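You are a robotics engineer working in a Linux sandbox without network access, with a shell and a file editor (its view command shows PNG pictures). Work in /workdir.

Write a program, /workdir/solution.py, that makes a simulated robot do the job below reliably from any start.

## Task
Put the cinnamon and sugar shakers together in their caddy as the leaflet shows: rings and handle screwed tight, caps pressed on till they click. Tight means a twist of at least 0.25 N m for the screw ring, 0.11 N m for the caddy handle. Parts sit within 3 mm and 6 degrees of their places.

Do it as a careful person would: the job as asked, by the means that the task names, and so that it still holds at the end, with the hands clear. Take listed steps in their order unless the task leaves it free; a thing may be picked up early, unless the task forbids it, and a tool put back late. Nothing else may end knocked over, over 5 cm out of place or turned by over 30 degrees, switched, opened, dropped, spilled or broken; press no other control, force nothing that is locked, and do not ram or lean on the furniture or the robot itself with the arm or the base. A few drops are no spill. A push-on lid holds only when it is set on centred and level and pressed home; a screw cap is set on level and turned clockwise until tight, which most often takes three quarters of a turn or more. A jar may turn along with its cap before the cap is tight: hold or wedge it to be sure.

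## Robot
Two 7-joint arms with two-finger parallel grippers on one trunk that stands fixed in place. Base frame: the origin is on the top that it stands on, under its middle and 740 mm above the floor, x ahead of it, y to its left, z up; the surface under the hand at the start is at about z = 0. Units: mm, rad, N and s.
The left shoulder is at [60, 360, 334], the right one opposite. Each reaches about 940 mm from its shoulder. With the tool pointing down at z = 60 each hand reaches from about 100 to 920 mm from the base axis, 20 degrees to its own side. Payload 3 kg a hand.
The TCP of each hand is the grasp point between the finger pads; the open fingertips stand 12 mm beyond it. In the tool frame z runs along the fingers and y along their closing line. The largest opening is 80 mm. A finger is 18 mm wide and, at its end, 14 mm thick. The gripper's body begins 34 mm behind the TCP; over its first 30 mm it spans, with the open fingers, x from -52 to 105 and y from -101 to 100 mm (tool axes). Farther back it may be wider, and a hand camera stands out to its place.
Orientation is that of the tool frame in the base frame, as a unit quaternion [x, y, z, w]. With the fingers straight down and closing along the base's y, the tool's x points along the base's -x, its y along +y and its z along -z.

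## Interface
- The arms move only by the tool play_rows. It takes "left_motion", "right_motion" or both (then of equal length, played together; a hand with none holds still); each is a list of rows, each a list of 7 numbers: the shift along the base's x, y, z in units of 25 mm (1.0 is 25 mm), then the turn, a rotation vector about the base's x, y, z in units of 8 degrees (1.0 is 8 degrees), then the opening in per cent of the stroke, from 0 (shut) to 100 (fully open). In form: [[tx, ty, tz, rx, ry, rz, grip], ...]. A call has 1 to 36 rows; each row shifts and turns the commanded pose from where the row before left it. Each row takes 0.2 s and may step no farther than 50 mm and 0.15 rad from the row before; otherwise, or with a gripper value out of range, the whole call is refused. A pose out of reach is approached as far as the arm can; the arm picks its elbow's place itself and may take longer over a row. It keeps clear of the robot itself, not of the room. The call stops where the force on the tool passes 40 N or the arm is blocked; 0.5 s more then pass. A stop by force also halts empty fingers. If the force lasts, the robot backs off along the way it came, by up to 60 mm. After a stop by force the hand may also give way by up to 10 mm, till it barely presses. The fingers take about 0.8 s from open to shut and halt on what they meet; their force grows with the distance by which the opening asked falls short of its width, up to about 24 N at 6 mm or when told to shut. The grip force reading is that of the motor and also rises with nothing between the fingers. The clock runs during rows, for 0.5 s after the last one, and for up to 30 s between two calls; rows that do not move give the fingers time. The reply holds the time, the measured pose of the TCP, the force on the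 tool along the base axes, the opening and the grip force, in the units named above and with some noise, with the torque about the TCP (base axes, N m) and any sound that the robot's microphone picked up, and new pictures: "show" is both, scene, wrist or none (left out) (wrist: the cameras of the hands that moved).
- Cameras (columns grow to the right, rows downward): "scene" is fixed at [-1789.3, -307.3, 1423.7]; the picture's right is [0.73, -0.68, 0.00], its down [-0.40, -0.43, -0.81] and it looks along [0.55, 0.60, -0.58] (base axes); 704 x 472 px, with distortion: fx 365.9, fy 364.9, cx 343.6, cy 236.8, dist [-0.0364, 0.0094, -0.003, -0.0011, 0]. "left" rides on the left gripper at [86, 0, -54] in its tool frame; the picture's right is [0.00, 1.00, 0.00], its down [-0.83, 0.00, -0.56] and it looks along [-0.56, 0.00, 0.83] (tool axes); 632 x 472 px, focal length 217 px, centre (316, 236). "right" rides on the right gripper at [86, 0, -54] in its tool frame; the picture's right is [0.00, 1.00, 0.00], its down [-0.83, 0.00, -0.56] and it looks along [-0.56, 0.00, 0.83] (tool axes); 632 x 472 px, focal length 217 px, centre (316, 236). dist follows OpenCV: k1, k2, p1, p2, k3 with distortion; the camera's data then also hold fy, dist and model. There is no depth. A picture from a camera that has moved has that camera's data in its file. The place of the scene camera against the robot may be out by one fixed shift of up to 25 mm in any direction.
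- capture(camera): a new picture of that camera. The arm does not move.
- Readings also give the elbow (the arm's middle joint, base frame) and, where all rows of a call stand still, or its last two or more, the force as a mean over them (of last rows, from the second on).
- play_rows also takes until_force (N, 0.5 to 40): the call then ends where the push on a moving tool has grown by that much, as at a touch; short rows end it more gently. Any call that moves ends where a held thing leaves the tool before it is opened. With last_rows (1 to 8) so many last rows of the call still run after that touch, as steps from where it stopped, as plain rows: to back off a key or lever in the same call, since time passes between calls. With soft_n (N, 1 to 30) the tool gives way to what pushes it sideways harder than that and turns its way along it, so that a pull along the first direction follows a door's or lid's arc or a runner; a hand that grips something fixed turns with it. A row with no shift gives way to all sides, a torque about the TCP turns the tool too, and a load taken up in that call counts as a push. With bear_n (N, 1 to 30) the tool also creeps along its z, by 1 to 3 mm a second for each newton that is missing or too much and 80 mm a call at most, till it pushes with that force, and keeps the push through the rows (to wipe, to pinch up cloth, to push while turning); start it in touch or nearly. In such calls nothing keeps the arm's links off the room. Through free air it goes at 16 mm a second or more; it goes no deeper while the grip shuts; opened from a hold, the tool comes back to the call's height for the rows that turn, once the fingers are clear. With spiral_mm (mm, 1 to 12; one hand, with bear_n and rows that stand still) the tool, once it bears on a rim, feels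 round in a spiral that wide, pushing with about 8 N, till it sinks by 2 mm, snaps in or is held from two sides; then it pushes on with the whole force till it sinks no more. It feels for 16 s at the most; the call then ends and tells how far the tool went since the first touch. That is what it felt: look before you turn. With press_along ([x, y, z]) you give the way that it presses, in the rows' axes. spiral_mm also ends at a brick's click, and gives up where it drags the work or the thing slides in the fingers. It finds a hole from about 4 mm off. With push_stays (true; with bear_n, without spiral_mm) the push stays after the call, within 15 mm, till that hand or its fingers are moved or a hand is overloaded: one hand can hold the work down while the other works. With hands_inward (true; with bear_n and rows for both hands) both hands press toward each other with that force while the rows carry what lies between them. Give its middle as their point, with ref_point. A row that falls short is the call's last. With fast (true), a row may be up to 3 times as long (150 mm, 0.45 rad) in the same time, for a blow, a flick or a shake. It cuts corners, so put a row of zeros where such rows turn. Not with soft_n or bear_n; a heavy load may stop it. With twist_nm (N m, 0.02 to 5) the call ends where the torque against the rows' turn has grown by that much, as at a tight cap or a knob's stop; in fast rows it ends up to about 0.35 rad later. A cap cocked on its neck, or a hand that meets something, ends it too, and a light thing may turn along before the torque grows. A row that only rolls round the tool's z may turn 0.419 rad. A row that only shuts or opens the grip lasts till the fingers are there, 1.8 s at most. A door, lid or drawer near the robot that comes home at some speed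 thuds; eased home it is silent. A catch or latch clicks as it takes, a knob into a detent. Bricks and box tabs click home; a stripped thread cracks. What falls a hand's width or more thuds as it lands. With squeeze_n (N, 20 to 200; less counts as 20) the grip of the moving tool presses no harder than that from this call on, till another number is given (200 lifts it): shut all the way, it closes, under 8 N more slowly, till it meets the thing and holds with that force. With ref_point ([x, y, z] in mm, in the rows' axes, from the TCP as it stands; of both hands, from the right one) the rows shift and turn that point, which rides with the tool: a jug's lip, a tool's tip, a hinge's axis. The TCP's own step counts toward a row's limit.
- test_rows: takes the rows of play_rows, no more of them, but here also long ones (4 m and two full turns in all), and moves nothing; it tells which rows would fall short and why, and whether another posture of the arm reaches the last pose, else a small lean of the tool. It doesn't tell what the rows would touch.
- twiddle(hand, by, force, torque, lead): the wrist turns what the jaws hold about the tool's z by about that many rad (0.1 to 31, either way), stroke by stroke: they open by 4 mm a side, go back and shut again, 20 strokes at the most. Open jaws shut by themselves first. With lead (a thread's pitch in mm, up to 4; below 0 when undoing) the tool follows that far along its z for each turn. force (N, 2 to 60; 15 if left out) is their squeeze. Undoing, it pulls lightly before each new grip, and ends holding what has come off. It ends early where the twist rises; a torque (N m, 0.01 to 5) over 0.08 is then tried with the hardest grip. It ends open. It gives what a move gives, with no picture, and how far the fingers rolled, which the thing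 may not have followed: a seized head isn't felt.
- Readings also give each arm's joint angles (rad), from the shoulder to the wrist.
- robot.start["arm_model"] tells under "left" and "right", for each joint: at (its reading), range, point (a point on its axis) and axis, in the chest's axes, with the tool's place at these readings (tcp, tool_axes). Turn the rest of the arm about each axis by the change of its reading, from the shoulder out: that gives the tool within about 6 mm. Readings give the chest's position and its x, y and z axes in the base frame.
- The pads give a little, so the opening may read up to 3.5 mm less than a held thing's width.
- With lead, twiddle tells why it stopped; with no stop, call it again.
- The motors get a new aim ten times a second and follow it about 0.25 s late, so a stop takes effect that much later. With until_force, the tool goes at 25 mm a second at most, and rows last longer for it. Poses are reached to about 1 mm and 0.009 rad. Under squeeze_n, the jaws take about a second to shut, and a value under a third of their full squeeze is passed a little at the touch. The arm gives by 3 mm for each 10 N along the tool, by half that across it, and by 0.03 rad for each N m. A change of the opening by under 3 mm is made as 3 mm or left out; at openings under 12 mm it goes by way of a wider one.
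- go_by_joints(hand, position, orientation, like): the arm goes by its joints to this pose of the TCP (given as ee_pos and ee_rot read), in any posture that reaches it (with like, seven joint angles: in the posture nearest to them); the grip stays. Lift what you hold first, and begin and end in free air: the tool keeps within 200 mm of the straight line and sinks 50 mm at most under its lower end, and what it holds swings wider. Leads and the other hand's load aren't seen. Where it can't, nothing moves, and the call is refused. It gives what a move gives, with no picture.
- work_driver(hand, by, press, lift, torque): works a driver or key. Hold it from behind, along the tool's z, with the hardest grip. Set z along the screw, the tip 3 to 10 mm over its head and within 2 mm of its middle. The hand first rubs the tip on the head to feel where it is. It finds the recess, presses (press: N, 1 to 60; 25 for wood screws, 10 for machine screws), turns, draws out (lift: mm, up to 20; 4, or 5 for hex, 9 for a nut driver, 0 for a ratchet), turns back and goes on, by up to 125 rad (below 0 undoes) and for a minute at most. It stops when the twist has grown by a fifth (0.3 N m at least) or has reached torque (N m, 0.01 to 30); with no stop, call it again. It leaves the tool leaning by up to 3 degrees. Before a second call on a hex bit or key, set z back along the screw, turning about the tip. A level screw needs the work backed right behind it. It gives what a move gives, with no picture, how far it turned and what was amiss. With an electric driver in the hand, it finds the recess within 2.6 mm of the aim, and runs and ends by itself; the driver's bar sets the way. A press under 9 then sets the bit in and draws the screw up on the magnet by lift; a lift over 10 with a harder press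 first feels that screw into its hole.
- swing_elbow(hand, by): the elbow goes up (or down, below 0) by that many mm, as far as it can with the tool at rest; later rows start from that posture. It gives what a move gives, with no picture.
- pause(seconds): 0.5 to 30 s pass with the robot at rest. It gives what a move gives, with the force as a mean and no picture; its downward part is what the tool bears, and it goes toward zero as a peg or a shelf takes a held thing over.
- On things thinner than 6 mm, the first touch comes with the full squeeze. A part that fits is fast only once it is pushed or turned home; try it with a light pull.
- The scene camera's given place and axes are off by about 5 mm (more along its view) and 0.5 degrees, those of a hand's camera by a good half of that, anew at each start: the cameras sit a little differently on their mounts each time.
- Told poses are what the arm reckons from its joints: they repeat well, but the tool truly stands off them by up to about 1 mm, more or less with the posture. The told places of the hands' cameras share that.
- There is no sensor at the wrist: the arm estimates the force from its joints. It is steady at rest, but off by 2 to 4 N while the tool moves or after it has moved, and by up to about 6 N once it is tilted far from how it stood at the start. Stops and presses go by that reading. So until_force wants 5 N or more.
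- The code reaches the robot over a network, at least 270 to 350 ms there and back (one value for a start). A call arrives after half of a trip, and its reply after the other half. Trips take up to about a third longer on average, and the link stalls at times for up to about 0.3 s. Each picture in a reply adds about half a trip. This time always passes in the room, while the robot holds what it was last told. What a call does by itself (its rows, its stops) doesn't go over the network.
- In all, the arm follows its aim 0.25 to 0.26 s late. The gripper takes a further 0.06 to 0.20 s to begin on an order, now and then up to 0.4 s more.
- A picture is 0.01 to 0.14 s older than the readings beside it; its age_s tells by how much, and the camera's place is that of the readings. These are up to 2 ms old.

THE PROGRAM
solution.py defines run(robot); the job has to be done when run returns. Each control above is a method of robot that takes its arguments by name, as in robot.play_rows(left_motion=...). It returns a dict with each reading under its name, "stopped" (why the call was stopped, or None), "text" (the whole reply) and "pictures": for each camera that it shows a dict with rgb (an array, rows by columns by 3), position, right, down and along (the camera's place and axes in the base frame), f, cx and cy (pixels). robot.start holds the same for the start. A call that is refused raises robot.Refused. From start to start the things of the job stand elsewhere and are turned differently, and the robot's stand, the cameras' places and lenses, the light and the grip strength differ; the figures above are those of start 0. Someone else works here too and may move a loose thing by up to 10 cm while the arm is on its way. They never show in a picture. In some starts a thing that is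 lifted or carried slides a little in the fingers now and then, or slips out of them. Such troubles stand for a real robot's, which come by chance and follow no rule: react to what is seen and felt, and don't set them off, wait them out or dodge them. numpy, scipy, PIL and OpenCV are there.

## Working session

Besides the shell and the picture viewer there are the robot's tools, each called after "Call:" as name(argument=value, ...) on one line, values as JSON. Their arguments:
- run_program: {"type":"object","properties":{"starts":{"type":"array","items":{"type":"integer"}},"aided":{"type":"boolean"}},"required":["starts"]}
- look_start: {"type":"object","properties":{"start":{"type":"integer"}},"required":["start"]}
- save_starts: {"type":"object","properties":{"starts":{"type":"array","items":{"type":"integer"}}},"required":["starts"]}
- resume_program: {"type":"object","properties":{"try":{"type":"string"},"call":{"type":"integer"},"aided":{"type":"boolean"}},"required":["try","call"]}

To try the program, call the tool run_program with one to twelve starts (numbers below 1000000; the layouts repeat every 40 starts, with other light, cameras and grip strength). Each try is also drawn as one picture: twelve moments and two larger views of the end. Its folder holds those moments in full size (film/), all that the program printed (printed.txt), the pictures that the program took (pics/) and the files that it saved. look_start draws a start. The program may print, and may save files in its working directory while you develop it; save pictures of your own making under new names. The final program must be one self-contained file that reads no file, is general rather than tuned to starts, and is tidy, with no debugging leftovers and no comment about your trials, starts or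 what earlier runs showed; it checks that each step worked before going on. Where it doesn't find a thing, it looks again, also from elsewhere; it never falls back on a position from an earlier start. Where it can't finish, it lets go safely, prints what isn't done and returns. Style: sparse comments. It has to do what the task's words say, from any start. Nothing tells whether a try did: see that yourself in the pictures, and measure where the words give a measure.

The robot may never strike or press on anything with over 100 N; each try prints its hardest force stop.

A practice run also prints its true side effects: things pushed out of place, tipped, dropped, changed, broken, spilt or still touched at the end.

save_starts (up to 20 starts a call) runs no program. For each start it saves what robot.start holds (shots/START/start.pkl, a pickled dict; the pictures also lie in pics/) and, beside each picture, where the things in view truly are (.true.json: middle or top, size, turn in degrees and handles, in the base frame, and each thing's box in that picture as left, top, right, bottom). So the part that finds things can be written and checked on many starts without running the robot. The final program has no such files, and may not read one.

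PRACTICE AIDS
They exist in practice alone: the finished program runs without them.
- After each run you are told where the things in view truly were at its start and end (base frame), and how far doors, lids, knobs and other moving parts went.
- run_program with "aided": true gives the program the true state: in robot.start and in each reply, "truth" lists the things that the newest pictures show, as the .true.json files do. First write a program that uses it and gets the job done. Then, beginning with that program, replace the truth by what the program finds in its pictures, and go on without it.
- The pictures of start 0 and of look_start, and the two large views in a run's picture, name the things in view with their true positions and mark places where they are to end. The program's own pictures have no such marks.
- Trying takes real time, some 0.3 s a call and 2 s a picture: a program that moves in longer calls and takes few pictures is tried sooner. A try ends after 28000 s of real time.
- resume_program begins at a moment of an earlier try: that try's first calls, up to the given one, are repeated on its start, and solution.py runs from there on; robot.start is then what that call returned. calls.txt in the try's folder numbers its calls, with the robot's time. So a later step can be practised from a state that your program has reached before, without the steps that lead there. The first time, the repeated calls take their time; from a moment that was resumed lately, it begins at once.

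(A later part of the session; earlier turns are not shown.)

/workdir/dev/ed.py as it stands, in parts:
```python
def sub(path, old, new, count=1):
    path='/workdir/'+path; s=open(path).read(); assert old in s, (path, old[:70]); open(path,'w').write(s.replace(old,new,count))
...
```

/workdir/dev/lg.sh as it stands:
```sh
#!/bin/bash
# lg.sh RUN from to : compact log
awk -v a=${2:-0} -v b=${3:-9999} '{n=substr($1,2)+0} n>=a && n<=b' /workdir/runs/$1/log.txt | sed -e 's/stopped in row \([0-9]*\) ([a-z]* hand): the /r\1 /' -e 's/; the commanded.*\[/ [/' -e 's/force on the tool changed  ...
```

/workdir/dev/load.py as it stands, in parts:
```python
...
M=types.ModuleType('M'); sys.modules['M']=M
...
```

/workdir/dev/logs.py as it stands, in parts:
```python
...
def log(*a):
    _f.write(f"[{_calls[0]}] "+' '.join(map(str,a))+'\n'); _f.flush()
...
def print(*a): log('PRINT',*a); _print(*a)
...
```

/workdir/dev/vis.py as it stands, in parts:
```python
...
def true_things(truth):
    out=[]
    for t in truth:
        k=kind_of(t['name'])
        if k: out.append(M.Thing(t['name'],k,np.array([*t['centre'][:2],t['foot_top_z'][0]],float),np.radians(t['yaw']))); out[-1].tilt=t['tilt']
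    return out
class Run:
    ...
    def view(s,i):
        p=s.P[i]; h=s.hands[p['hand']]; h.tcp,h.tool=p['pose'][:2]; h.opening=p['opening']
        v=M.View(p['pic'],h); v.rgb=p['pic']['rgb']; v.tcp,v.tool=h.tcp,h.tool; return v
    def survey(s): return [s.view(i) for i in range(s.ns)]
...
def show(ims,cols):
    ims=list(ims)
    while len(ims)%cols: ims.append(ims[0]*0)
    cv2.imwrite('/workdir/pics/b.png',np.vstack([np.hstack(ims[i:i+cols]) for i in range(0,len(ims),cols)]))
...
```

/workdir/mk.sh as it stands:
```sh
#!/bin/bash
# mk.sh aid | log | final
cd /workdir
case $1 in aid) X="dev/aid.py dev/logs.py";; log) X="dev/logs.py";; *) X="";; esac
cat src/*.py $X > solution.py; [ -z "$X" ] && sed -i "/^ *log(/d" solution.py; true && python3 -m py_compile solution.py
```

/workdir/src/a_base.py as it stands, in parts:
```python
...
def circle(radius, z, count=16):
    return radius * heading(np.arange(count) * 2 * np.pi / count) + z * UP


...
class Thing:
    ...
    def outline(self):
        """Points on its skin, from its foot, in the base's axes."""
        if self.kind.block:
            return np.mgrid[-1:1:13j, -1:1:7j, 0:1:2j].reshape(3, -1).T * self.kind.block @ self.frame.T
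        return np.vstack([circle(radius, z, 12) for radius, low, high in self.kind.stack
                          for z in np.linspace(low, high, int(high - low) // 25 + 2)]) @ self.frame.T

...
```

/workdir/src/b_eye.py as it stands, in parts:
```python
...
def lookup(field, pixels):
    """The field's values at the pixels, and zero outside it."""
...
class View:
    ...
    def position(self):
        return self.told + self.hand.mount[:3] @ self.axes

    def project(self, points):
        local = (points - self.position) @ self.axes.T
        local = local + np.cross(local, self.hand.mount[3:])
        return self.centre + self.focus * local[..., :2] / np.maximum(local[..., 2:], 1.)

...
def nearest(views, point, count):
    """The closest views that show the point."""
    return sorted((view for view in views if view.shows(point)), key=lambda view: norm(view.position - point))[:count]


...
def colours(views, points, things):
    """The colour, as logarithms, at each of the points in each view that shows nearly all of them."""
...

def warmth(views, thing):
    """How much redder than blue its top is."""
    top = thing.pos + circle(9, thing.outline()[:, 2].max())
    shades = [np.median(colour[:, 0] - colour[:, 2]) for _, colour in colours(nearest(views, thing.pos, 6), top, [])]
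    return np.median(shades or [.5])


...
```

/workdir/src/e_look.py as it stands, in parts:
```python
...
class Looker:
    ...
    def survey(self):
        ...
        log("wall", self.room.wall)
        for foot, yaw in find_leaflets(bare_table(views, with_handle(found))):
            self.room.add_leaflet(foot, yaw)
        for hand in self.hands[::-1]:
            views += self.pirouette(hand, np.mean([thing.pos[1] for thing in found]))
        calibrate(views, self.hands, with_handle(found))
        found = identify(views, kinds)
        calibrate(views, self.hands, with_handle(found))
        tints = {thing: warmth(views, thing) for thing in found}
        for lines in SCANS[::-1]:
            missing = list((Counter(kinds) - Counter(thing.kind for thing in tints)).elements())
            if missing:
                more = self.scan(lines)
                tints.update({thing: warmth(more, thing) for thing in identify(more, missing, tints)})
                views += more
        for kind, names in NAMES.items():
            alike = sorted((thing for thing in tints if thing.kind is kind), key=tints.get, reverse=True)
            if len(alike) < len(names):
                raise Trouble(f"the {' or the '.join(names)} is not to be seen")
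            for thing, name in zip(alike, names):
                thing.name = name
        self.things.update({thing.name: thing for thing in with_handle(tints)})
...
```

```bash
cd /workdir && dev/lg.sh 047_start194 305 343 190; echo; echo "--- normal for comparison"; grep -n "press\|snap" runs/047_start195/log.txt | cut -c1-200; sed -n '325,341p' runs/047_start194/calls.txt | cut -c1-220
```

```text
[305] BRING brown cap brown cap
[305] TAKE_STANCE left:[ 402. -153. 14.] y-71 t0 
[313] GRASP brown cap left:[ 402. -153. 14.] y-71 t0
[314] pinpoint? brown cap [ 401.69 -153.49 0. ]
[314] pinpoint brown cap 0.82 [ 401.55 -153.31 0. ]
[314] true brown cap [ 402. -154. 0.] err [-0.4 0.7 0. ] tilt 0 dyaw 0
[317] DELIVER brown cap left:[341. -0. 110.] y-67 t0 brown cap 
[320] load brown cap 0.54 [-0.01 0.44]
[320] pinpoint? first ring [340.72 -0.42 78.5 ]
[320] pinpoint first ring 0.74 [342.17 -0.22 78.5 ]
[320] OFF gold sieve [297. -78. 84.] err [45.2 77.8 0. ] tilt 0 dyaw 0
[320] true brown cap [357. -38. 137.] err [-0.7 1.3 0. ] tilt 1 dyaw 0
[323] play_rows left [343.0, -1.0, 119.5] [1.9, -0.2, 0.4] r7 touch []
[323] touch [ 0.66 -0.38 15.44]
[324] play_rows left [343.0, -1.3, 119.1] [0.6, -0.4, 0.6] r4 touch []
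[324] touch [ 0.66 -0.68 15.04]
[325] play_rows left [343.3, -1.9, 109.5] [0.8, 0.6, 0.6] stopped in row 3 (left hand): it sank and bears again, or is held from two sides []
[325] SPIRAL ["left joints allow a turn about the tool's z of: [4.189, -2.443]", 'the left tool went since the first touch: [0.4, -0.4, -10.0]', 'stopped in row 3 (left hand): it sank and be
[325] felt [ 0.96 -1.28 -0.56]
[328] pinpoint? brown cap [342.17 -0.22 96. ]
[328] pinpoint brown cap 0.66 [342.12 0.56 96. ]
[328] OFF gold sieve [297. -78. 84.] err [45.1 78.6 0. ] tilt 0 dyaw 0
[328] true brown cap [342. -1. 94.] err [0.1 1.6 2. ] tilt 0 dyaw 0
[328] PRESS brown cap
[328] TAKE_STANCE left:[342. 1. 124.] y-97 t0 
[333] pinpoint? brown cap [342.12 0.56 96. ]
[333] pinpoint brown cap 0.63 [343. 0.65 96. ]
[333] OFF gold sieve [297. -78. 84.] err [46. 78.6 0. ] tilt 0 dyaw 0
[333] true brown cap [342. -1. 94.] err [1. 1.6 2. ] tilt 0 dyaw 0
[336] play_rows left [343.5, 0.8, 122.5] [0.9, 0.4, 1.4] r9 touch []
[337] press [343.8 0.4 122.2] [-0.4 2.6 14.9] [False, False]
[338] press [344.2 -0.5 122.1] [-2.2 4.8 22.8] [False, False]
[339] press [344.3 -0.8 121.9] [-2.3 5.4 29.5] [False, False]
[340] press [344.9 -1.2 122. ] [-2.5 5.7 31.6] [False, False]
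[343] pinpoint? brown cap [343. 0.65 96. ]
[343] pinpoint brown cap 0.66 [342.89 -0.16 96. ]
[343] OFF gold sieve [297. -78. 84.] err [45.9 77.8 0. ] tilt 0 dyaw 0
[343] OFF silver sieve [343. -2. 84.] err [-45. -76.1 0. ] tilt 0 dyaw 0
[343] true brown cap [343. -1. 94.] err [-0.1 0.8 2. ] tilt 0 dyaw 0
[343] PRINT Trying again: the brown cap has not clicked
[343] RECOVER

--- normal for comparison
211:[336] press [373.8 -71.5 124.2] [ 0.   3.9 13.2] [False, False]
212:[337]    play_rows left [373.8, -71.7, 123.4] [-0.6, 5.5, 18.3]  ['heard: snap']
213:[337] press [373.8 -71.7 123.4] [-0.6  5.5 18.3] [True, False]
239:[368] press [ 305.8 -129.1  124.2] [-1.1  2.7 12.3] [False, False]
240:[369]    play_rows left [305.3, -129.1, 123.2] [-1.3, 3.0, 15.0]  ['heard: snap']
241:[369] press [ 305.3 -129.1  123.2] [-1.3  3.  15. ] [True, False]
325 695.8 s play_rows
326 697.2 s play_rows
327 698.9 s play_rows
328 699.2 s capture
329 701.4 s play_rows
330 703.2 s go_by_joints
331 703.5 s test_rows
332 705.1 s play_rows
333 705.5 s capture
334 707.3 s play_rows
335 709.0 s play_rows
336 711.6 s play_rows
337 713.2 s play_rows
338 714.5 s play_rows
339 715.7 s play_rows
340 717.0 s play_rows
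341 718.9 s play_rows
```

```bash
cd /workdir/dev && cat load.py && cat t29.py && cat > t50.py <<'EOF'
from vis import *
import sys,os
names=sys.argv[1:] or sorted(os.path.basename(os.path.dirname(p)) for p in glob.glob('/workdir/runs/04*_start*/room.pkl'))
for n in names:
    try: R=Run(n)
    except Exception as e: print(n,'x'); continue
    if R.ns<10: continue
    rm=pickle.load(open(f'/workdir/runs/{n}/room.pkl','rb'))
    R.hands['left'].mount,R.hands['right'].mount=rm['mounts']
    V=R.survey(); T=true_things(R.truth); out=[]
    for nm in('cinnamon shaker','sugar shaker','gold sieve','silver sieve','brown cap','white cap'):
        t=next((t for t in T if t.name==nm),None)
        out.append(np.nan if t is None else M.warmth(V,t))
    print(n,np.round(out,2),'diff',np.round(-np.diff(out)[::2],2),flush=True)
EOF
cd /workdir && ./mk.sh log >/dev/null; cd dev; timeout 500 python t50.py
```

```text
import sys,types,pickle,time,numpy as np,os
sys.path.insert(0,'/workdir/dev'); from layouts import *
M=types.ModuleType('M'); sys.modules['M']=M
for f in sorted(os.listdir('/workdir/src')):
    if f.endswith('.py'): exec(compile(open(f'/workdir/src/{f}').read(),f'/workdir/src/{f}','exec'),M.__dict__)
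def wall_of(s): return 615. if s==10 else 665. if s in(12,17,21,22,27,33) else 715.
def world(s):
    st=pickle.load(open(f'/workdir/shots/{s}/start.pkl','rb')); H=[M.Hand(None,x,st) for x in('left','right')]
    room=M.Room(); room.wall=wall_of(s); fill(M,room,layout(s)); return H,room,M.Planner(room,H)
np.set_printoptions(precision=2,suppress=True,linewidth=160)
M.log=lambda *a: None
from vis import *
import resource
KINDS=[M.CADDY,M.HOLDER]+2*[M.JAR,M.SIEVE,M.RING,M.CAP]
mb=lambda: resource.getrusage(0).ru_maxrss//1024
for n in sys.argv[1:]:
    R=Run(n); R.P=R.P[:R.ns]; print('loaded',mb()); V=R.survey(); T=true_things(R.truth); H=list(R.hands.values()); t0=time.process_time()
    def err(F): return np.array([min(M.norm((t.pos-f.pos)[:2]) for t in T if t.kind is f.kind) for f in F]).round(1)
    F=M.identify(V[:10],KINDS); print(n,'pass1',err(F),round(time.process_time()-t0,1),mb())
    b=M.bare_table(V[:10],M.with_handle(F))
    print('  leaf',[((f+96.5*M.heading(y))[:2].round(),round(np.degrees(y))-90) for f,y in M.find_leaflets(b)],mb())
    M.calibrate(V,H,M.with_handle(F)); F=M.identify(V,KINDS); M.calibrate(V,H,M.with_handle(F)); print('  pass2',err(F),round(time.process_time()-t0,1),mb())
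    b=M.bare_table(V,M.with_handle(F)); print(mb(),round(time.process_time()-t0,1))
042_start130 [0.95 0.12 1.03 0.03 1.11 0.08] diff [0.83 1.   1.04]
042_start131 [0.82 0.02 1.06 0.07 0.7  0.06] diff [0.81 0.99 0.64]
042_start132 [0.87 0.   1.22 0.06 0.82 0.03] diff [0.87 1.17 0.78]
042_start133 [0.99 0.1  1.3  0.11 1.21 0.05] diff [0.89 1.18 1.16]
042_start136 [0.99 0.2  0.68 0.17 0.86 0.09] diff [0.79 0.51 0.77]
042_start137 [1.   0.11 1.03 0.1  1.2  0.1 ] diff [0.89 0.92 1.1 ]
042_start138 [1.01 0.07 1.31 0.19 1.   0.02] diff [0.94 1.13 0.99]
042_start139 [0.99 0.11 1.24 0.12 1.07 0.07] diff [0.88 1.12 1.  ]
042_start140 [1.   0.24 1.25 0.14 1.16 0.1 ] diff [0.76 1.11 1.06]
045_start166 [0.89 0.04 1.08 0.08 1.06 0.  ] diff [0.85 1.   1.06]
045_start170 [0.98 0.11 1.09 0.07 1.15 0.06] diff [0.87 1.02 1.09]
045_start172 [0.94 0.06 1.29 0.11 1.01 0.09] diff [0.88 1.18 0.92]
045_start174 [ 0.92 -0.04  1.02  0.08  1.   -0.05] diff [0.96 0.95 1.05]
045_start175 [1.   0.08 1.29 0.16 1.03 0.02] diff [0.92 1.13 1.01]
045_start176 [1.04 0.2  0.73 0.22 0.87 0.13] diff [0.83 0.51 0.73]
045_start177 [0.89 0.04 0.97 0.06 1.07 0.03] diff [0.85 0.91 1.04]
045_start181 [0.91 0.06 1.3  0.08 1.05 0.02] diff [0.85 1.21 1.03]
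045_start182 [1.03 0.12 1.26 0.13 0.93 0.12] diff [0.91 1.13 0.81]
045_start183 [1.   0.09 1.33 0.11 1.2  0.09] diff [0.91 1.21 1.11]
046_start184 [0.9  0.08 0.91 0.09 0.87 0.03] diff [0.82 0.82 0.83]
046_start185 [1.01 0.16 1.34 0.23 1.02 0.1 ] diff [0.86 1.1  0.92]
046_start186 [0.97 0.08 1.26 0.06 0.87 0.09] diff [0.89 1.2  0.78]
046_start187 [0.98 0.2  1.13 0.17 1.15 0.11] diff [0.78 0.96 1.04]
046_start188 [1.   0.12 1.21 0.13 1.12 0.1 ] diff [0.88 1.08 1.02]
046_start189 [1.06 0.15 1.25 0.27 1.19 0.09] diff [0.91 0.97 1.1 ]
046_start190 [1.1  0.24 1.08 0.16 1.25 0.13] diff [0.86 0.92 1.12]
046_start191 [0.8  0.03 0.99 0.03 0.79 0.  ] diff [0.77 0.96 0.79]
046_start192 [0.93 0.08 1.14 0.09 0.96 0.05] diff [0.85 1.05 0.92]
046_start193 [0.99 0.05 1.18 0.09 1.07 0.05] diff [0.94 1.09 1.02]
047_start166 [0.9  0.04 1.12 0.08 1.04 0.  ] diff [0.86 1.04 1.04]
047_start181 [0.9  0.06 1.29 0.08 1.03 0.02] diff [0.84 1.21 1.01]
047_start182 [1.04 0.12 1.26 0.13 0.92 0.12] diff [0.92 1.12 0.8 ]
047_start191 [0.79 0.02 0.99 0.03 0.8  0.  ] diff [0.77 0.97 0.79]
047_start194 [0.96 0.08 0.   0.16 1.08 0.02] diff [ 0.88 -0.16  1.06]
047_start195 [1.02 0.13 1.31 0.16 1.06 0.06] diff [0.9  1.15 1.01]
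047_start196 [0.84 0.09 1.24 0.07 0.97 0.05] diff [0.74 1.18 0.93]
047_start197 [0.92 0.11 1.26 0.16 1.16 0.1 ] diff [0.81 1.1  1.06]
047_start198 [0.99 0.16 1.07 0.1  1.28 0.11] diff [0.83 0.97 1.17]
047_start199 [0.85 0.07 1.11 0.06 0.98 0.03] diff [0.78 1.05 0.95]
```

```bash
cd /workdir/dev && cat > t51.py <<'EOF'
from vis import *
import sys,os
n=sys.argv[1]
R=Run(n); rm=pickle.load(open(f'/workdir/runs/{n}/room.pkl','rb'))
R.hands['left'].mount,R.hands['right'].mount=rm['mounts']
V=R.survey(); T=true_things(R.truth); ims=[]
for nm in sys.argv[2:]:
    t=next(t for t in T if t.name==nm)
    vs=M.nearest(V,t.pos,18)
    row=[]
    for v in vs[:12]:
        u=v.project(t.middle)
        im=cv2.getRectSubPix(np.ascontiguousarray(v.rgb[:,:,::-1]),(56,56),tuple(map(float,u)))
        row.append(cv2.resize(im,(168,168),interpolation=cv2.INTER_CUBIC))
        top=t.pos+M.circle(9,23); c=M.lookup(v.image,v.project(top)); print(nm,v.position.round(),np.median(np.exp(c)-14,axis=0).round(),round(float(np.median(c[:,0]-c[:,2])),2))
    ims+=row+[row[0]*0]*(12-len(row))
show(ims,6)
EOF
python t51.py 047_start194 "gold sieve" "silver sieve"
```

```text
gold sieve [231. 343. 344.] [126.  86.  23.] 1.34
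gold sieve [392. 342. 375.] [254. 254. 254.] 0.0
gold sieve [381.   5. 249.] [254. 255. 254.] 0.0
gold sieve [253.  12. 249.] [137.  92.  21.] 1.45
gold sieve [392. 113. 375.] [254. 254. 253.] 0.0
gold sieve [392. 572. 375.] [228. 201.  78.] 0.98
gold sieve [ 381. -115.  253.] [239. 214. 129.] 0.57
gold sieve [ 390. -118.  380.] [250. 246. 167.] 0.37
gold sieve [ 229. -119.  350.] [108.  70.  14.] 1.49
silver sieve [ 381. -115.  253.] [128. 119. 109.] 0.15
silver sieve [385.   2. 254.] [198. 195. 194.] 0.02
silver sieve [ 263. -118.  254.] [95. 84. 78.] 0.19
silver sieve [253.  12. 249.] [114. 103.  94.] 0.17
silver sieve [251.  -2. 254.] [98. 86. 76.] 0.22
silver sieve [380. 117. 249.] [165. 154. 144.] 0.13
silver sieve [268. 124. 249.] [111. 101.  92.] 0.16
silver sieve [ 390. -118.  380.] [253. 253. 253.] 0.0
silver sieve [ 229. -119.  350.] [101.  90.  81.] 0.2
silver sieve [392. 113. 375.] [242. 241. 240.] 0.0
silver sieve [ 389. -349.  380.] [223. 222. 217.] 0.02
silver sieve [392. 342. 375.] [162. 152. 140.] 0.13
```

View /workdir/pics/b.png

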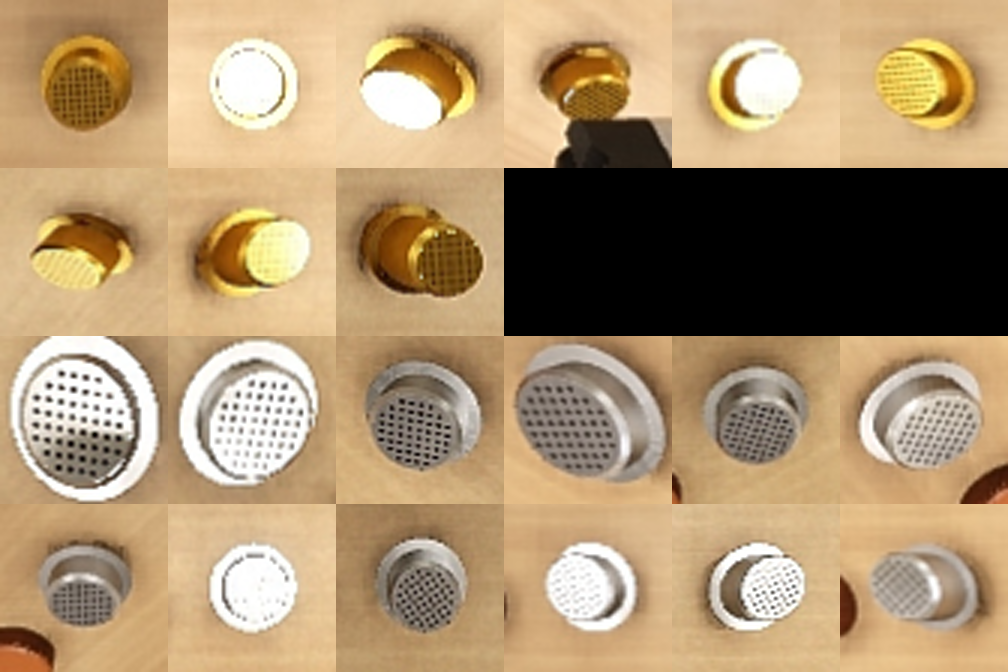

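```bash
cd /workdir/dev && cat ed.py && python - <<'EOF'
from ed import *
sub(B,'''    """How much redder than blue its top is."""
    top = thing.pos + circle(9, thing.outline()[:, 2].max())
    shades = [np.median(colour[:, 0] - colour[:, 2]) for _, colour in colours(nearest(views, thing.pos, 6), top, [])]
    return np.median(shades or [.5])
''','''    """How much redder than blue its top is; a view in which it glares counts for little."""
    top = thing.pos + circle(9, thing.kind.height)
    total, weight = .005, .01
    for _, colour in colours(nearest(views, thing.pos, 10), top, set(things) - {thing}):
        red, _, blue = np.median(colour, axis=0)
        share = np.clip((np.log(265) - red) / .3, .02, 1)
        total, weight = total + share * (red - blue), weight + share
    return total / weight
''')
sub(B,'def warmth(views, thing):','def warmth(views, thing, things):')
sub(L,'tints = {thing: warmth(views, thing) for thing in found}','tints = {thing: warmth(views, thing, found) for thing in found}')
sub(L,'warmth(more, thing) for','warmth(more, thing, tints) for')
EOF
sed -i 's/M.warmth(V,t)/M.warmth(V,t,T)/' t50.py; timeout 550 python t50.py | awk '{print}' | cut -c1-100
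```

```text
def sub(path, old, new, count=1):
    path='/workdir/'+path; s=open(path).read(); assert old in s, (path, old[:70]); open(path,'w').write(s.replace(old,new,count))
def between(path, start, end, new):
    path='/workdir/'+path; s=open(path).read(); i=s.index(start); j=s.index(end,i) if end else len(s); open(path,'w').write(s[:i]+new+s[j:])
A,B,C,P,L,J='src/a_base.py','src/b_eye.py','src/c_hand.py','src/d_plan.py','src/e_look.py','src/f_job.py'
042_start130 [0.96 0.1  1.15 0.08 1.1  0.08] diff [0.86 1.07 1.02]
042_start131 [0.85 0.04 0.93 0.08 0.75 0.03] diff [0.8  0.85 0.73]
042_start132 [0.88 0.1  1.2  0.11 0.88 0.07] diff [0.78 1.09 0.81]
042_start133 [0.98 0.11 1.25 0.11 1.1  0.04] diff [0.87 1.14 1.05]
042_start136 [0.97 0.18 1.19 0.18 0.93 0.1 ] diff [0.8  1.02 0.83]
042_start137 [1.   0.11 1.12 0.14 1.11 0.1 ] diff [0.89 0.98 1.  ]
042_start138 [0.98 0.09 1.3  0.2  0.96 0.05] diff [0.89 1.1  0.91]
042_start139 [0.98 0.11 1.27 0.12 1.02 0.05] diff [0.88 1.15 0.97]
042_start140 [1.01 0.26 1.26 0.18 1.08 0.1 ] diff [0.76 1.08 0.98]
045_start166 [0.87 0.04 1.2  0.08 0.93 0.01] diff [0.83 1.11 0.92]
045_start170 [0.96 0.1  1.14 0.09 1.1  0.08] diff [0.86 1.05 1.03]
045_start172 [0.97 0.14 1.27 0.16 0.97 0.09] diff [0.82 1.11 0.88]
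045_start174 [ 0.9  -0.04  1.06  0.05  0.93 -0.  ] diff [0.93 1.01 0.93]
045_start175 [0.9  0.09 1.15 0.18 0.99 0.04] diff [0.81 0.97 0.95]
045_start176 [1.02 0.19 1.14 0.21 0.99 0.13] diff [0.83 0.93 0.86]
045_start177 [0.89 0.05 1.01 0.06 0.98 0.04] diff [0.84 0.95 0.94]
045_start181 [0.89 0.06 1.22 0.09 0.97 0.04] diff [0.83 1.13 0.92]
045_start182 [1.05 0.14 1.26 0.17 0.92 0.12] diff [0.91 1.08 0.8 ]
045_start183 [1.01 0.07 1.34 0.14 1.15 0.07] diff [0.94 1.2  1.08]
046_start184 [0.87 0.08 1.16 0.09 0.87 0.05] diff [0.79 1.07 0.82]
046_start185 [1.06 0.17 1.35 0.23 0.99 0.12] diff [0.89 1.12 0.87]
046_start186 [0.94 0.13 1.23 0.09 0.9  0.08] diff [0.81 1.13 0.82]
046_start187 [0.94 0.17 1.25 0.16 1.12 0.12] diff [0.78 1.09 1.  ]
046_start188 [0.98 0.13 1.27 0.17 1.11 0.08] diff [0.85 1.09 1.02]
046_start189 [1.08 0.16 1.29 0.24 1.1  0.1 ] diff [0.92 1.05 1.  ]
046_start190 [1.13 0.24 1.23 0.2  1.15 0.13] diff [0.89 1.03 1.01]
046_start191 [0.86 0.03 0.92 0.04 0.82 0.  ] diff [0.82 0.89 0.82]
046_start192 [0.91 0.1  1.13 0.12 1.01 0.05] diff [0.81 1.01 0.96]
046_start193 [0.98 0.06 1.24 0.13 1.05 0.06] diff [0.92 1.11 0.99]
047_start166 [0.88 0.04 1.18 0.09 0.94 0.01] diff [0.84 1.09 0.93]
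047_start181 [0.89 0.05 1.23 0.11 0.97 0.05] diff [0.84 1.12 0.92]
047_start182 [1.05 0.14 1.25 0.17 0.93 0.13] diff [0.91 1.08 0.8 ]
047_start191 [0.86 0.03 1.   0.04 0.81 0.01] diff [0.83 0.96 0.81]
047_start194 [0.95 0.09 1.26 0.15 1.   0.06] diff [0.86 1.1  0.94]
047_start195 [0.99 0.15 1.29 0.16 1.14 0.07] diff [0.85 1.13 1.07]
047_start196 [0.83 0.09 1.21 0.08 0.9  0.04] diff [0.75 1.13 0.86]
047_start197 [0.91 0.11 1.2  0.1  1.06 0.09] diff [0.8  1.1  0.97]
047_start198 [0.94 0.16 1.23 0.16 1.16 0.12] diff [0.79 1.07 1.04]
047_start199 [0.84 0.04 1.04 0.08 0.9  0.03] diff [0.81 0.95 0.87]
```

```bash
cd /workdir && grep -n "BRING handle" runs/047_start198/log.txt | head -3; awk '/BRING handle/{f=1} f' runs/047_start198/log.txt | grep -v "seek\|pinpoint?" | sed -e 's/stopped in row \([0-9]*\) ([a-z]* hand): the /r\1 /' -e 's/; the commanded.*\[/ [/' -e 's/force on the tool changed by as much as was asked/touch/' -e 's/  */ /g' | cut -c1-170 | head -70
```

```text
251:[396] BRING handle handle
[396] BRING handle handle
[396] TAKE_STANCE left:[170. 222. 114.] y-51 t45 
[404] GRASP handle left:[170. 222. 114.] y-51 t45
[405] pinpoint handle 0.76 [170.4 221.08 5. ]
[405] true handle [170. 221. 5.] err [0.4 0.1 0. ] tilt 0 dyaw 0
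[408] DELIVER handle left:[342. 21. 138.] y-50 t45 handle 
[411] load handle 0.0 [0. 0.]
[411] pinpoint caddy 0.65 [341.84 22.11 0. ]
[411] OFF handle [367. -9. 141.] err [-0.1 -0.9 2. ] tilt 5 dyaw 0
[413] SLIP_OVER_STUD handle 
[414] play_rows left [341.4, 22.3, 147.7] [-2.5, 2.2, -0.6] r5 touch []
[414] touch [-0.14 -0.17 10.1 ]
[415] play_rows left [341.5, 22.1, 147.7] [-2.3, 1.8, -0.7] r3 touch []
[415] touch [-0.04 -0.37 10.1 ]
[417] play_rows left [342.6, 23.1, 147.8] [-1.4, 1.7, -0.6] r5 touch []
[417] touch [-0.04 0.63 7.1 ]
[419] play_rows left [341.6, 23.0, 147.9] [-1.9, 2.0, -0.4] r5 touch []
[419] touch [-0.49 -0.43 7.2 ]
[421] play_rows left [341.8, 22.9, 147.8] [-1.9, 2.1, -0.4] r5 touch []
[421] touch [ 0.81 -0.53 7.1 ]
[423] touch [-1.04 0.93 0.1 ]
[426] pinpoint handle 0.29 [339.03 31.07 30. ]
[426] FOLLOW caddy 
[426] pinpoint caddy 0.57 [341.79 22.18 0. ]
[426] pinpoint handle 0.29 [339.02 31.07 30. ]
[426] OFF handle [419. -4. -5.] err [-77.2 26.2 35. ] tilt 99 dyaw 0
[426] OVERLOOK [341.79 22.18 101.5 ]
[426] TAKE_STANCE right:[342. 22. 205.] y69 t0 
[434] pinpoint handle 0.13 [351.16 12.87 30. ]
[434] FOLLOW caddy [341.79 22.18 101.5 ]
[434] pinpoint caddy 0.44 [342.18 22.38 0. ]
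[434] pinpoint handle 0.12 [350.66 12.93 30. ]
[434] FOLLOW handle [341.79 22.18 101.5 ] 
[434] CLEAR_FOR handle handle 
[434] DRAG_OUT handle
[434] PRINT Not finished: the handle could not be brought to its place
[434] RECOVER
[437] cpu 81.65470902199999 MB 267
```

```bash
cd /workdir/dev && cat > t52.py <<'EOF'
from vis import *
import sys
n=sys.argv[1]; R=Run(n); rm=pickle.load(open(f'/workdir/runs/{n}/room.pkl','rb'))
R.hands['left'].mount,R.hands['right'].mount=rm['mounts']
ims=[]
for c in map(int,sys.argv[2:]):
    i=next(i for i,p in enumerate(R.P) if p['call']==c); v=R.view(i)
    ims.append(np.ascontiguousarray(v.rgb[:,:,::-1]))
show(ims,2)
EOF
python t52.py 047_start198 405 411 426 434; cd ..; grep -h "handle \[.*tilt" runs/04[2-7]*/log.txt | awk '$5+0>60' | cut -c1-100 | head -60;  grep -h "GRASP handle" runs/04[2-7]*/log.txt | awk '{print $NF}' | sort | uniq -c
```

```text
[391] true handle [165. 594.   5.] err [-0.5 -0.5  0. ] tilt 0 dyaw 0
[398] true handle [370.  94. 142.] err [-0.4  1.4  0.5] tilt 3 dyaw 0
[417] true handle [340. 120.  30.] err [0.8 0.6 0. ] tilt 0 dyaw 0
[422] true handle [340. 120.  30.] err [ 1.1 -0.4  0. ] tilt 0 dyaw 0
[441] true handle [340. 123.  26.] err [ 0.4 -0.3 -0.5] tilt 0 dyaw 0
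[390] true handle [322. 150.   5.] err [ 0.5 -0.2  0. ] tilt 0 dyaw 0
[415] true handle [344. 298.   5.] err [0.9 0.3 0. ] tilt 0 dyaw 0
[422] true handle [ 459. -226.  144.] err [ 0.6 -0.1  0.7] tilt 0 dyaw 0
[433] true handle [ 417. -221.   30.] err [ 1.1 -0.3  0. ] tilt 0 dyaw 0
[438] true handle [ 417. -221.   30.] err [0.5 0.7 0. ] tilt 0 dyaw 0
[459] true handle [ 417. -221.   26.] err [ 0.3  0.7 -0.5] tilt 0 dyaw 0
[401] true handle [287. 247.   5.] err [-1.5 -0.4  0. ] tilt 0 dyaw 0
[431] true handle [284. 278.   5.] err [-0.1  0.9  0. ] tilt 0 dyaw 0
[411] true handle [373. 334.   5.] err [-0.7  0.4  0. ] tilt 0 dyaw 0
[427] true handle [193. 274.   5.] err [-0.4  0.3  0. ] tilt 0 dyaw 0
[401] true handle [252. 198.   5.] err [ 0.5 -0.4  0. ] tilt 0 dyaw 0
[428] true handle [ 378. -101.   30.] err [-0.4 -0.2  0. ] tilt 0 dyaw 0
[433] true handle [ 378. -101.   30.] err [-0.  -0.2  0. ] tilt 0 dyaw 0
[451] true handle [ 378. -101.   26.] err [-0.1  0.6 -0.5] tilt 0 dyaw 0
[438] true handle [321. 355.   5.] err [2.  0.2 0. ] tilt 0 dyaw 0
[374] true handle [283. 201.   5.] err [-0.9  0.3  0. ] tilt 0 dyaw 0
[386] OFF handle [ 311. -113.    1.] err [-33.2  10.9  29. ] tilt 81 dyaw 0
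[399] OFF handle [ 311. -113.    1.] err [ 81.8 -13.5   4.8] tilt 81 dyaw 0
[409] OFF handle [ 311. -113.    1.] err [ -96.  -191.9   37. ] tilt 81 dyaw 0
[417] OFF handle [ 311. -113.    1.] err [ -96.  -191.9   37. ] tilt 81 dyaw 0
[457] OFF handle [ 311. -113.    1.] err [ 12.6 483.3   5.3] tilt 81 dyaw 0
[462] OFF handle [ 311. -113.    1.] err [ -4.5 610.7   4.8] tilt 81 dyaw 0
[468] OFF handle [ 311. -113.    1.] err [ 98.3 613.    5.3] tilt 81 dyaw 0
[473] OFF handle [ 311. -113.    1.] err [-139.   613.9   37. ] tilt 81 dyaw 0
[549] true handle [316. 218.   5.] err [0.1 0.3 0. ] tilt 0 dyaw 0
[555] true handle [ 350. -158.  143.] err [-0.2  0.4 -0.5] tilt 0 dyaw 0
[561] true handle [ 360. -198.   30.] err [-0.8 -0.5  0. ] tilt 0 dyaw 0
[566] true handle [ 360. -198.   30.] err [-0.8 -0.6  0. ] tilt 0 dyaw 0
[585] true handle [ 359. -198.   26.] err [ 0.3  0.1 -0.5] tilt 0 dyaw 0
[417] true handle [207. 375.   5.] err [ 0.6 -0.1  0. ] tilt 0 dyaw 0
[429] OFF handle [321.  78.   5.] err [ 18.6 -20.5  25. ] tilt 83 dyaw 0
[442] OFF handle [321.  78.   5.] err [-65.8  21.6  33. ] tilt 83 dyaw 0
[449] OFF handle [336.  73.  12.] err [-44.1  17.8 -12. ] tilt 90 dyaw 0
[408] true handle [362. 142.   5.] err [1.  0.6 0. ] tilt 0 dyaw 0
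[414] true handle [ 334. -100.  143.] err [ 0.2 -0.2  0.7] tilt 0 dyaw 0
[463] true handle [302. 259.   5.] err [-0.4  0.2  0. ] tilt 0 dyaw 0
[402] true handle [286. 298.   5.] err [0.4 0.1 0. ] tilt 0 dyaw 0
[377] true handle [324. 622.   5.] err [-0.3  0.   0. ] tilt 0 dyaw 0
[413] true handle [183. 202.   5.] err [0.8 0.4 0. ] tilt 0 dyaw 0
[445] true handle [421. 147.   5.] err [-0.2 -0.1  0. ] tilt 0 dyaw 0
[451] true handle [ 410. -144.  143.] err [-0.7 -0.3 -0.3] tilt 0 dyaw 0
[457] true handle [ 379. -119.   30.] err [ 0.1 -0.1  0. ] tilt 0 dyaw 0
[462] true handle [ 379. -119.   30.] err [0.6 0.  0. ] tilt 0 dyaw 0
[484] true handle [ 380. -118.   26.] err [-0.  -0.  -0.5] tilt 0 dyaw 0
[487] true handle [419. 235.   5.] err [ 0.4 -0.1  0. ] tilt 0 dyaw 0
[1000] true handle [377. 742.   5.] err [ 1.4 -0.2  0. ] tilt 0 dyaw 0
[1007] true handle [352. 151. 144.] err [-0.8 -1.3  0.1] tilt 0 dyaw 0
[1020] true handle [381. 180.  30.] err [-0.4 -0.9  0. ] tilt 0 dyaw 0
[1078] true handle [381. 180.  30.] err [ 0.1 -0.6  0. ] tilt 0 dyaw 0
[1098] true handle [382. 180.  26.] err [ 0.2 -0.6 -0.5] tilt 0 dyaw 0
[639] true handle [328. 272.   5.] err [ 0.9 -0.6  0. ] tilt 0 dyaw 0
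[428] true handle [286. 292.   5.] err [-1.3 -0.7  0. ] tilt 0 dyaw 0
[382] true handle [373. 334.   5.] err [-1.1 -0.1  0. ] tilt 0 dyaw 0
[391] true handle [225. 331.   5.] err [0.8 0.1 0. ] tilt 0 dyaw 0
[414] true handle [362.  61.  30.] err [0.5 0.3 0. ] tilt 0 dyaw 0
     17 t0
      4 t15
      6 t30
      7 t45
```

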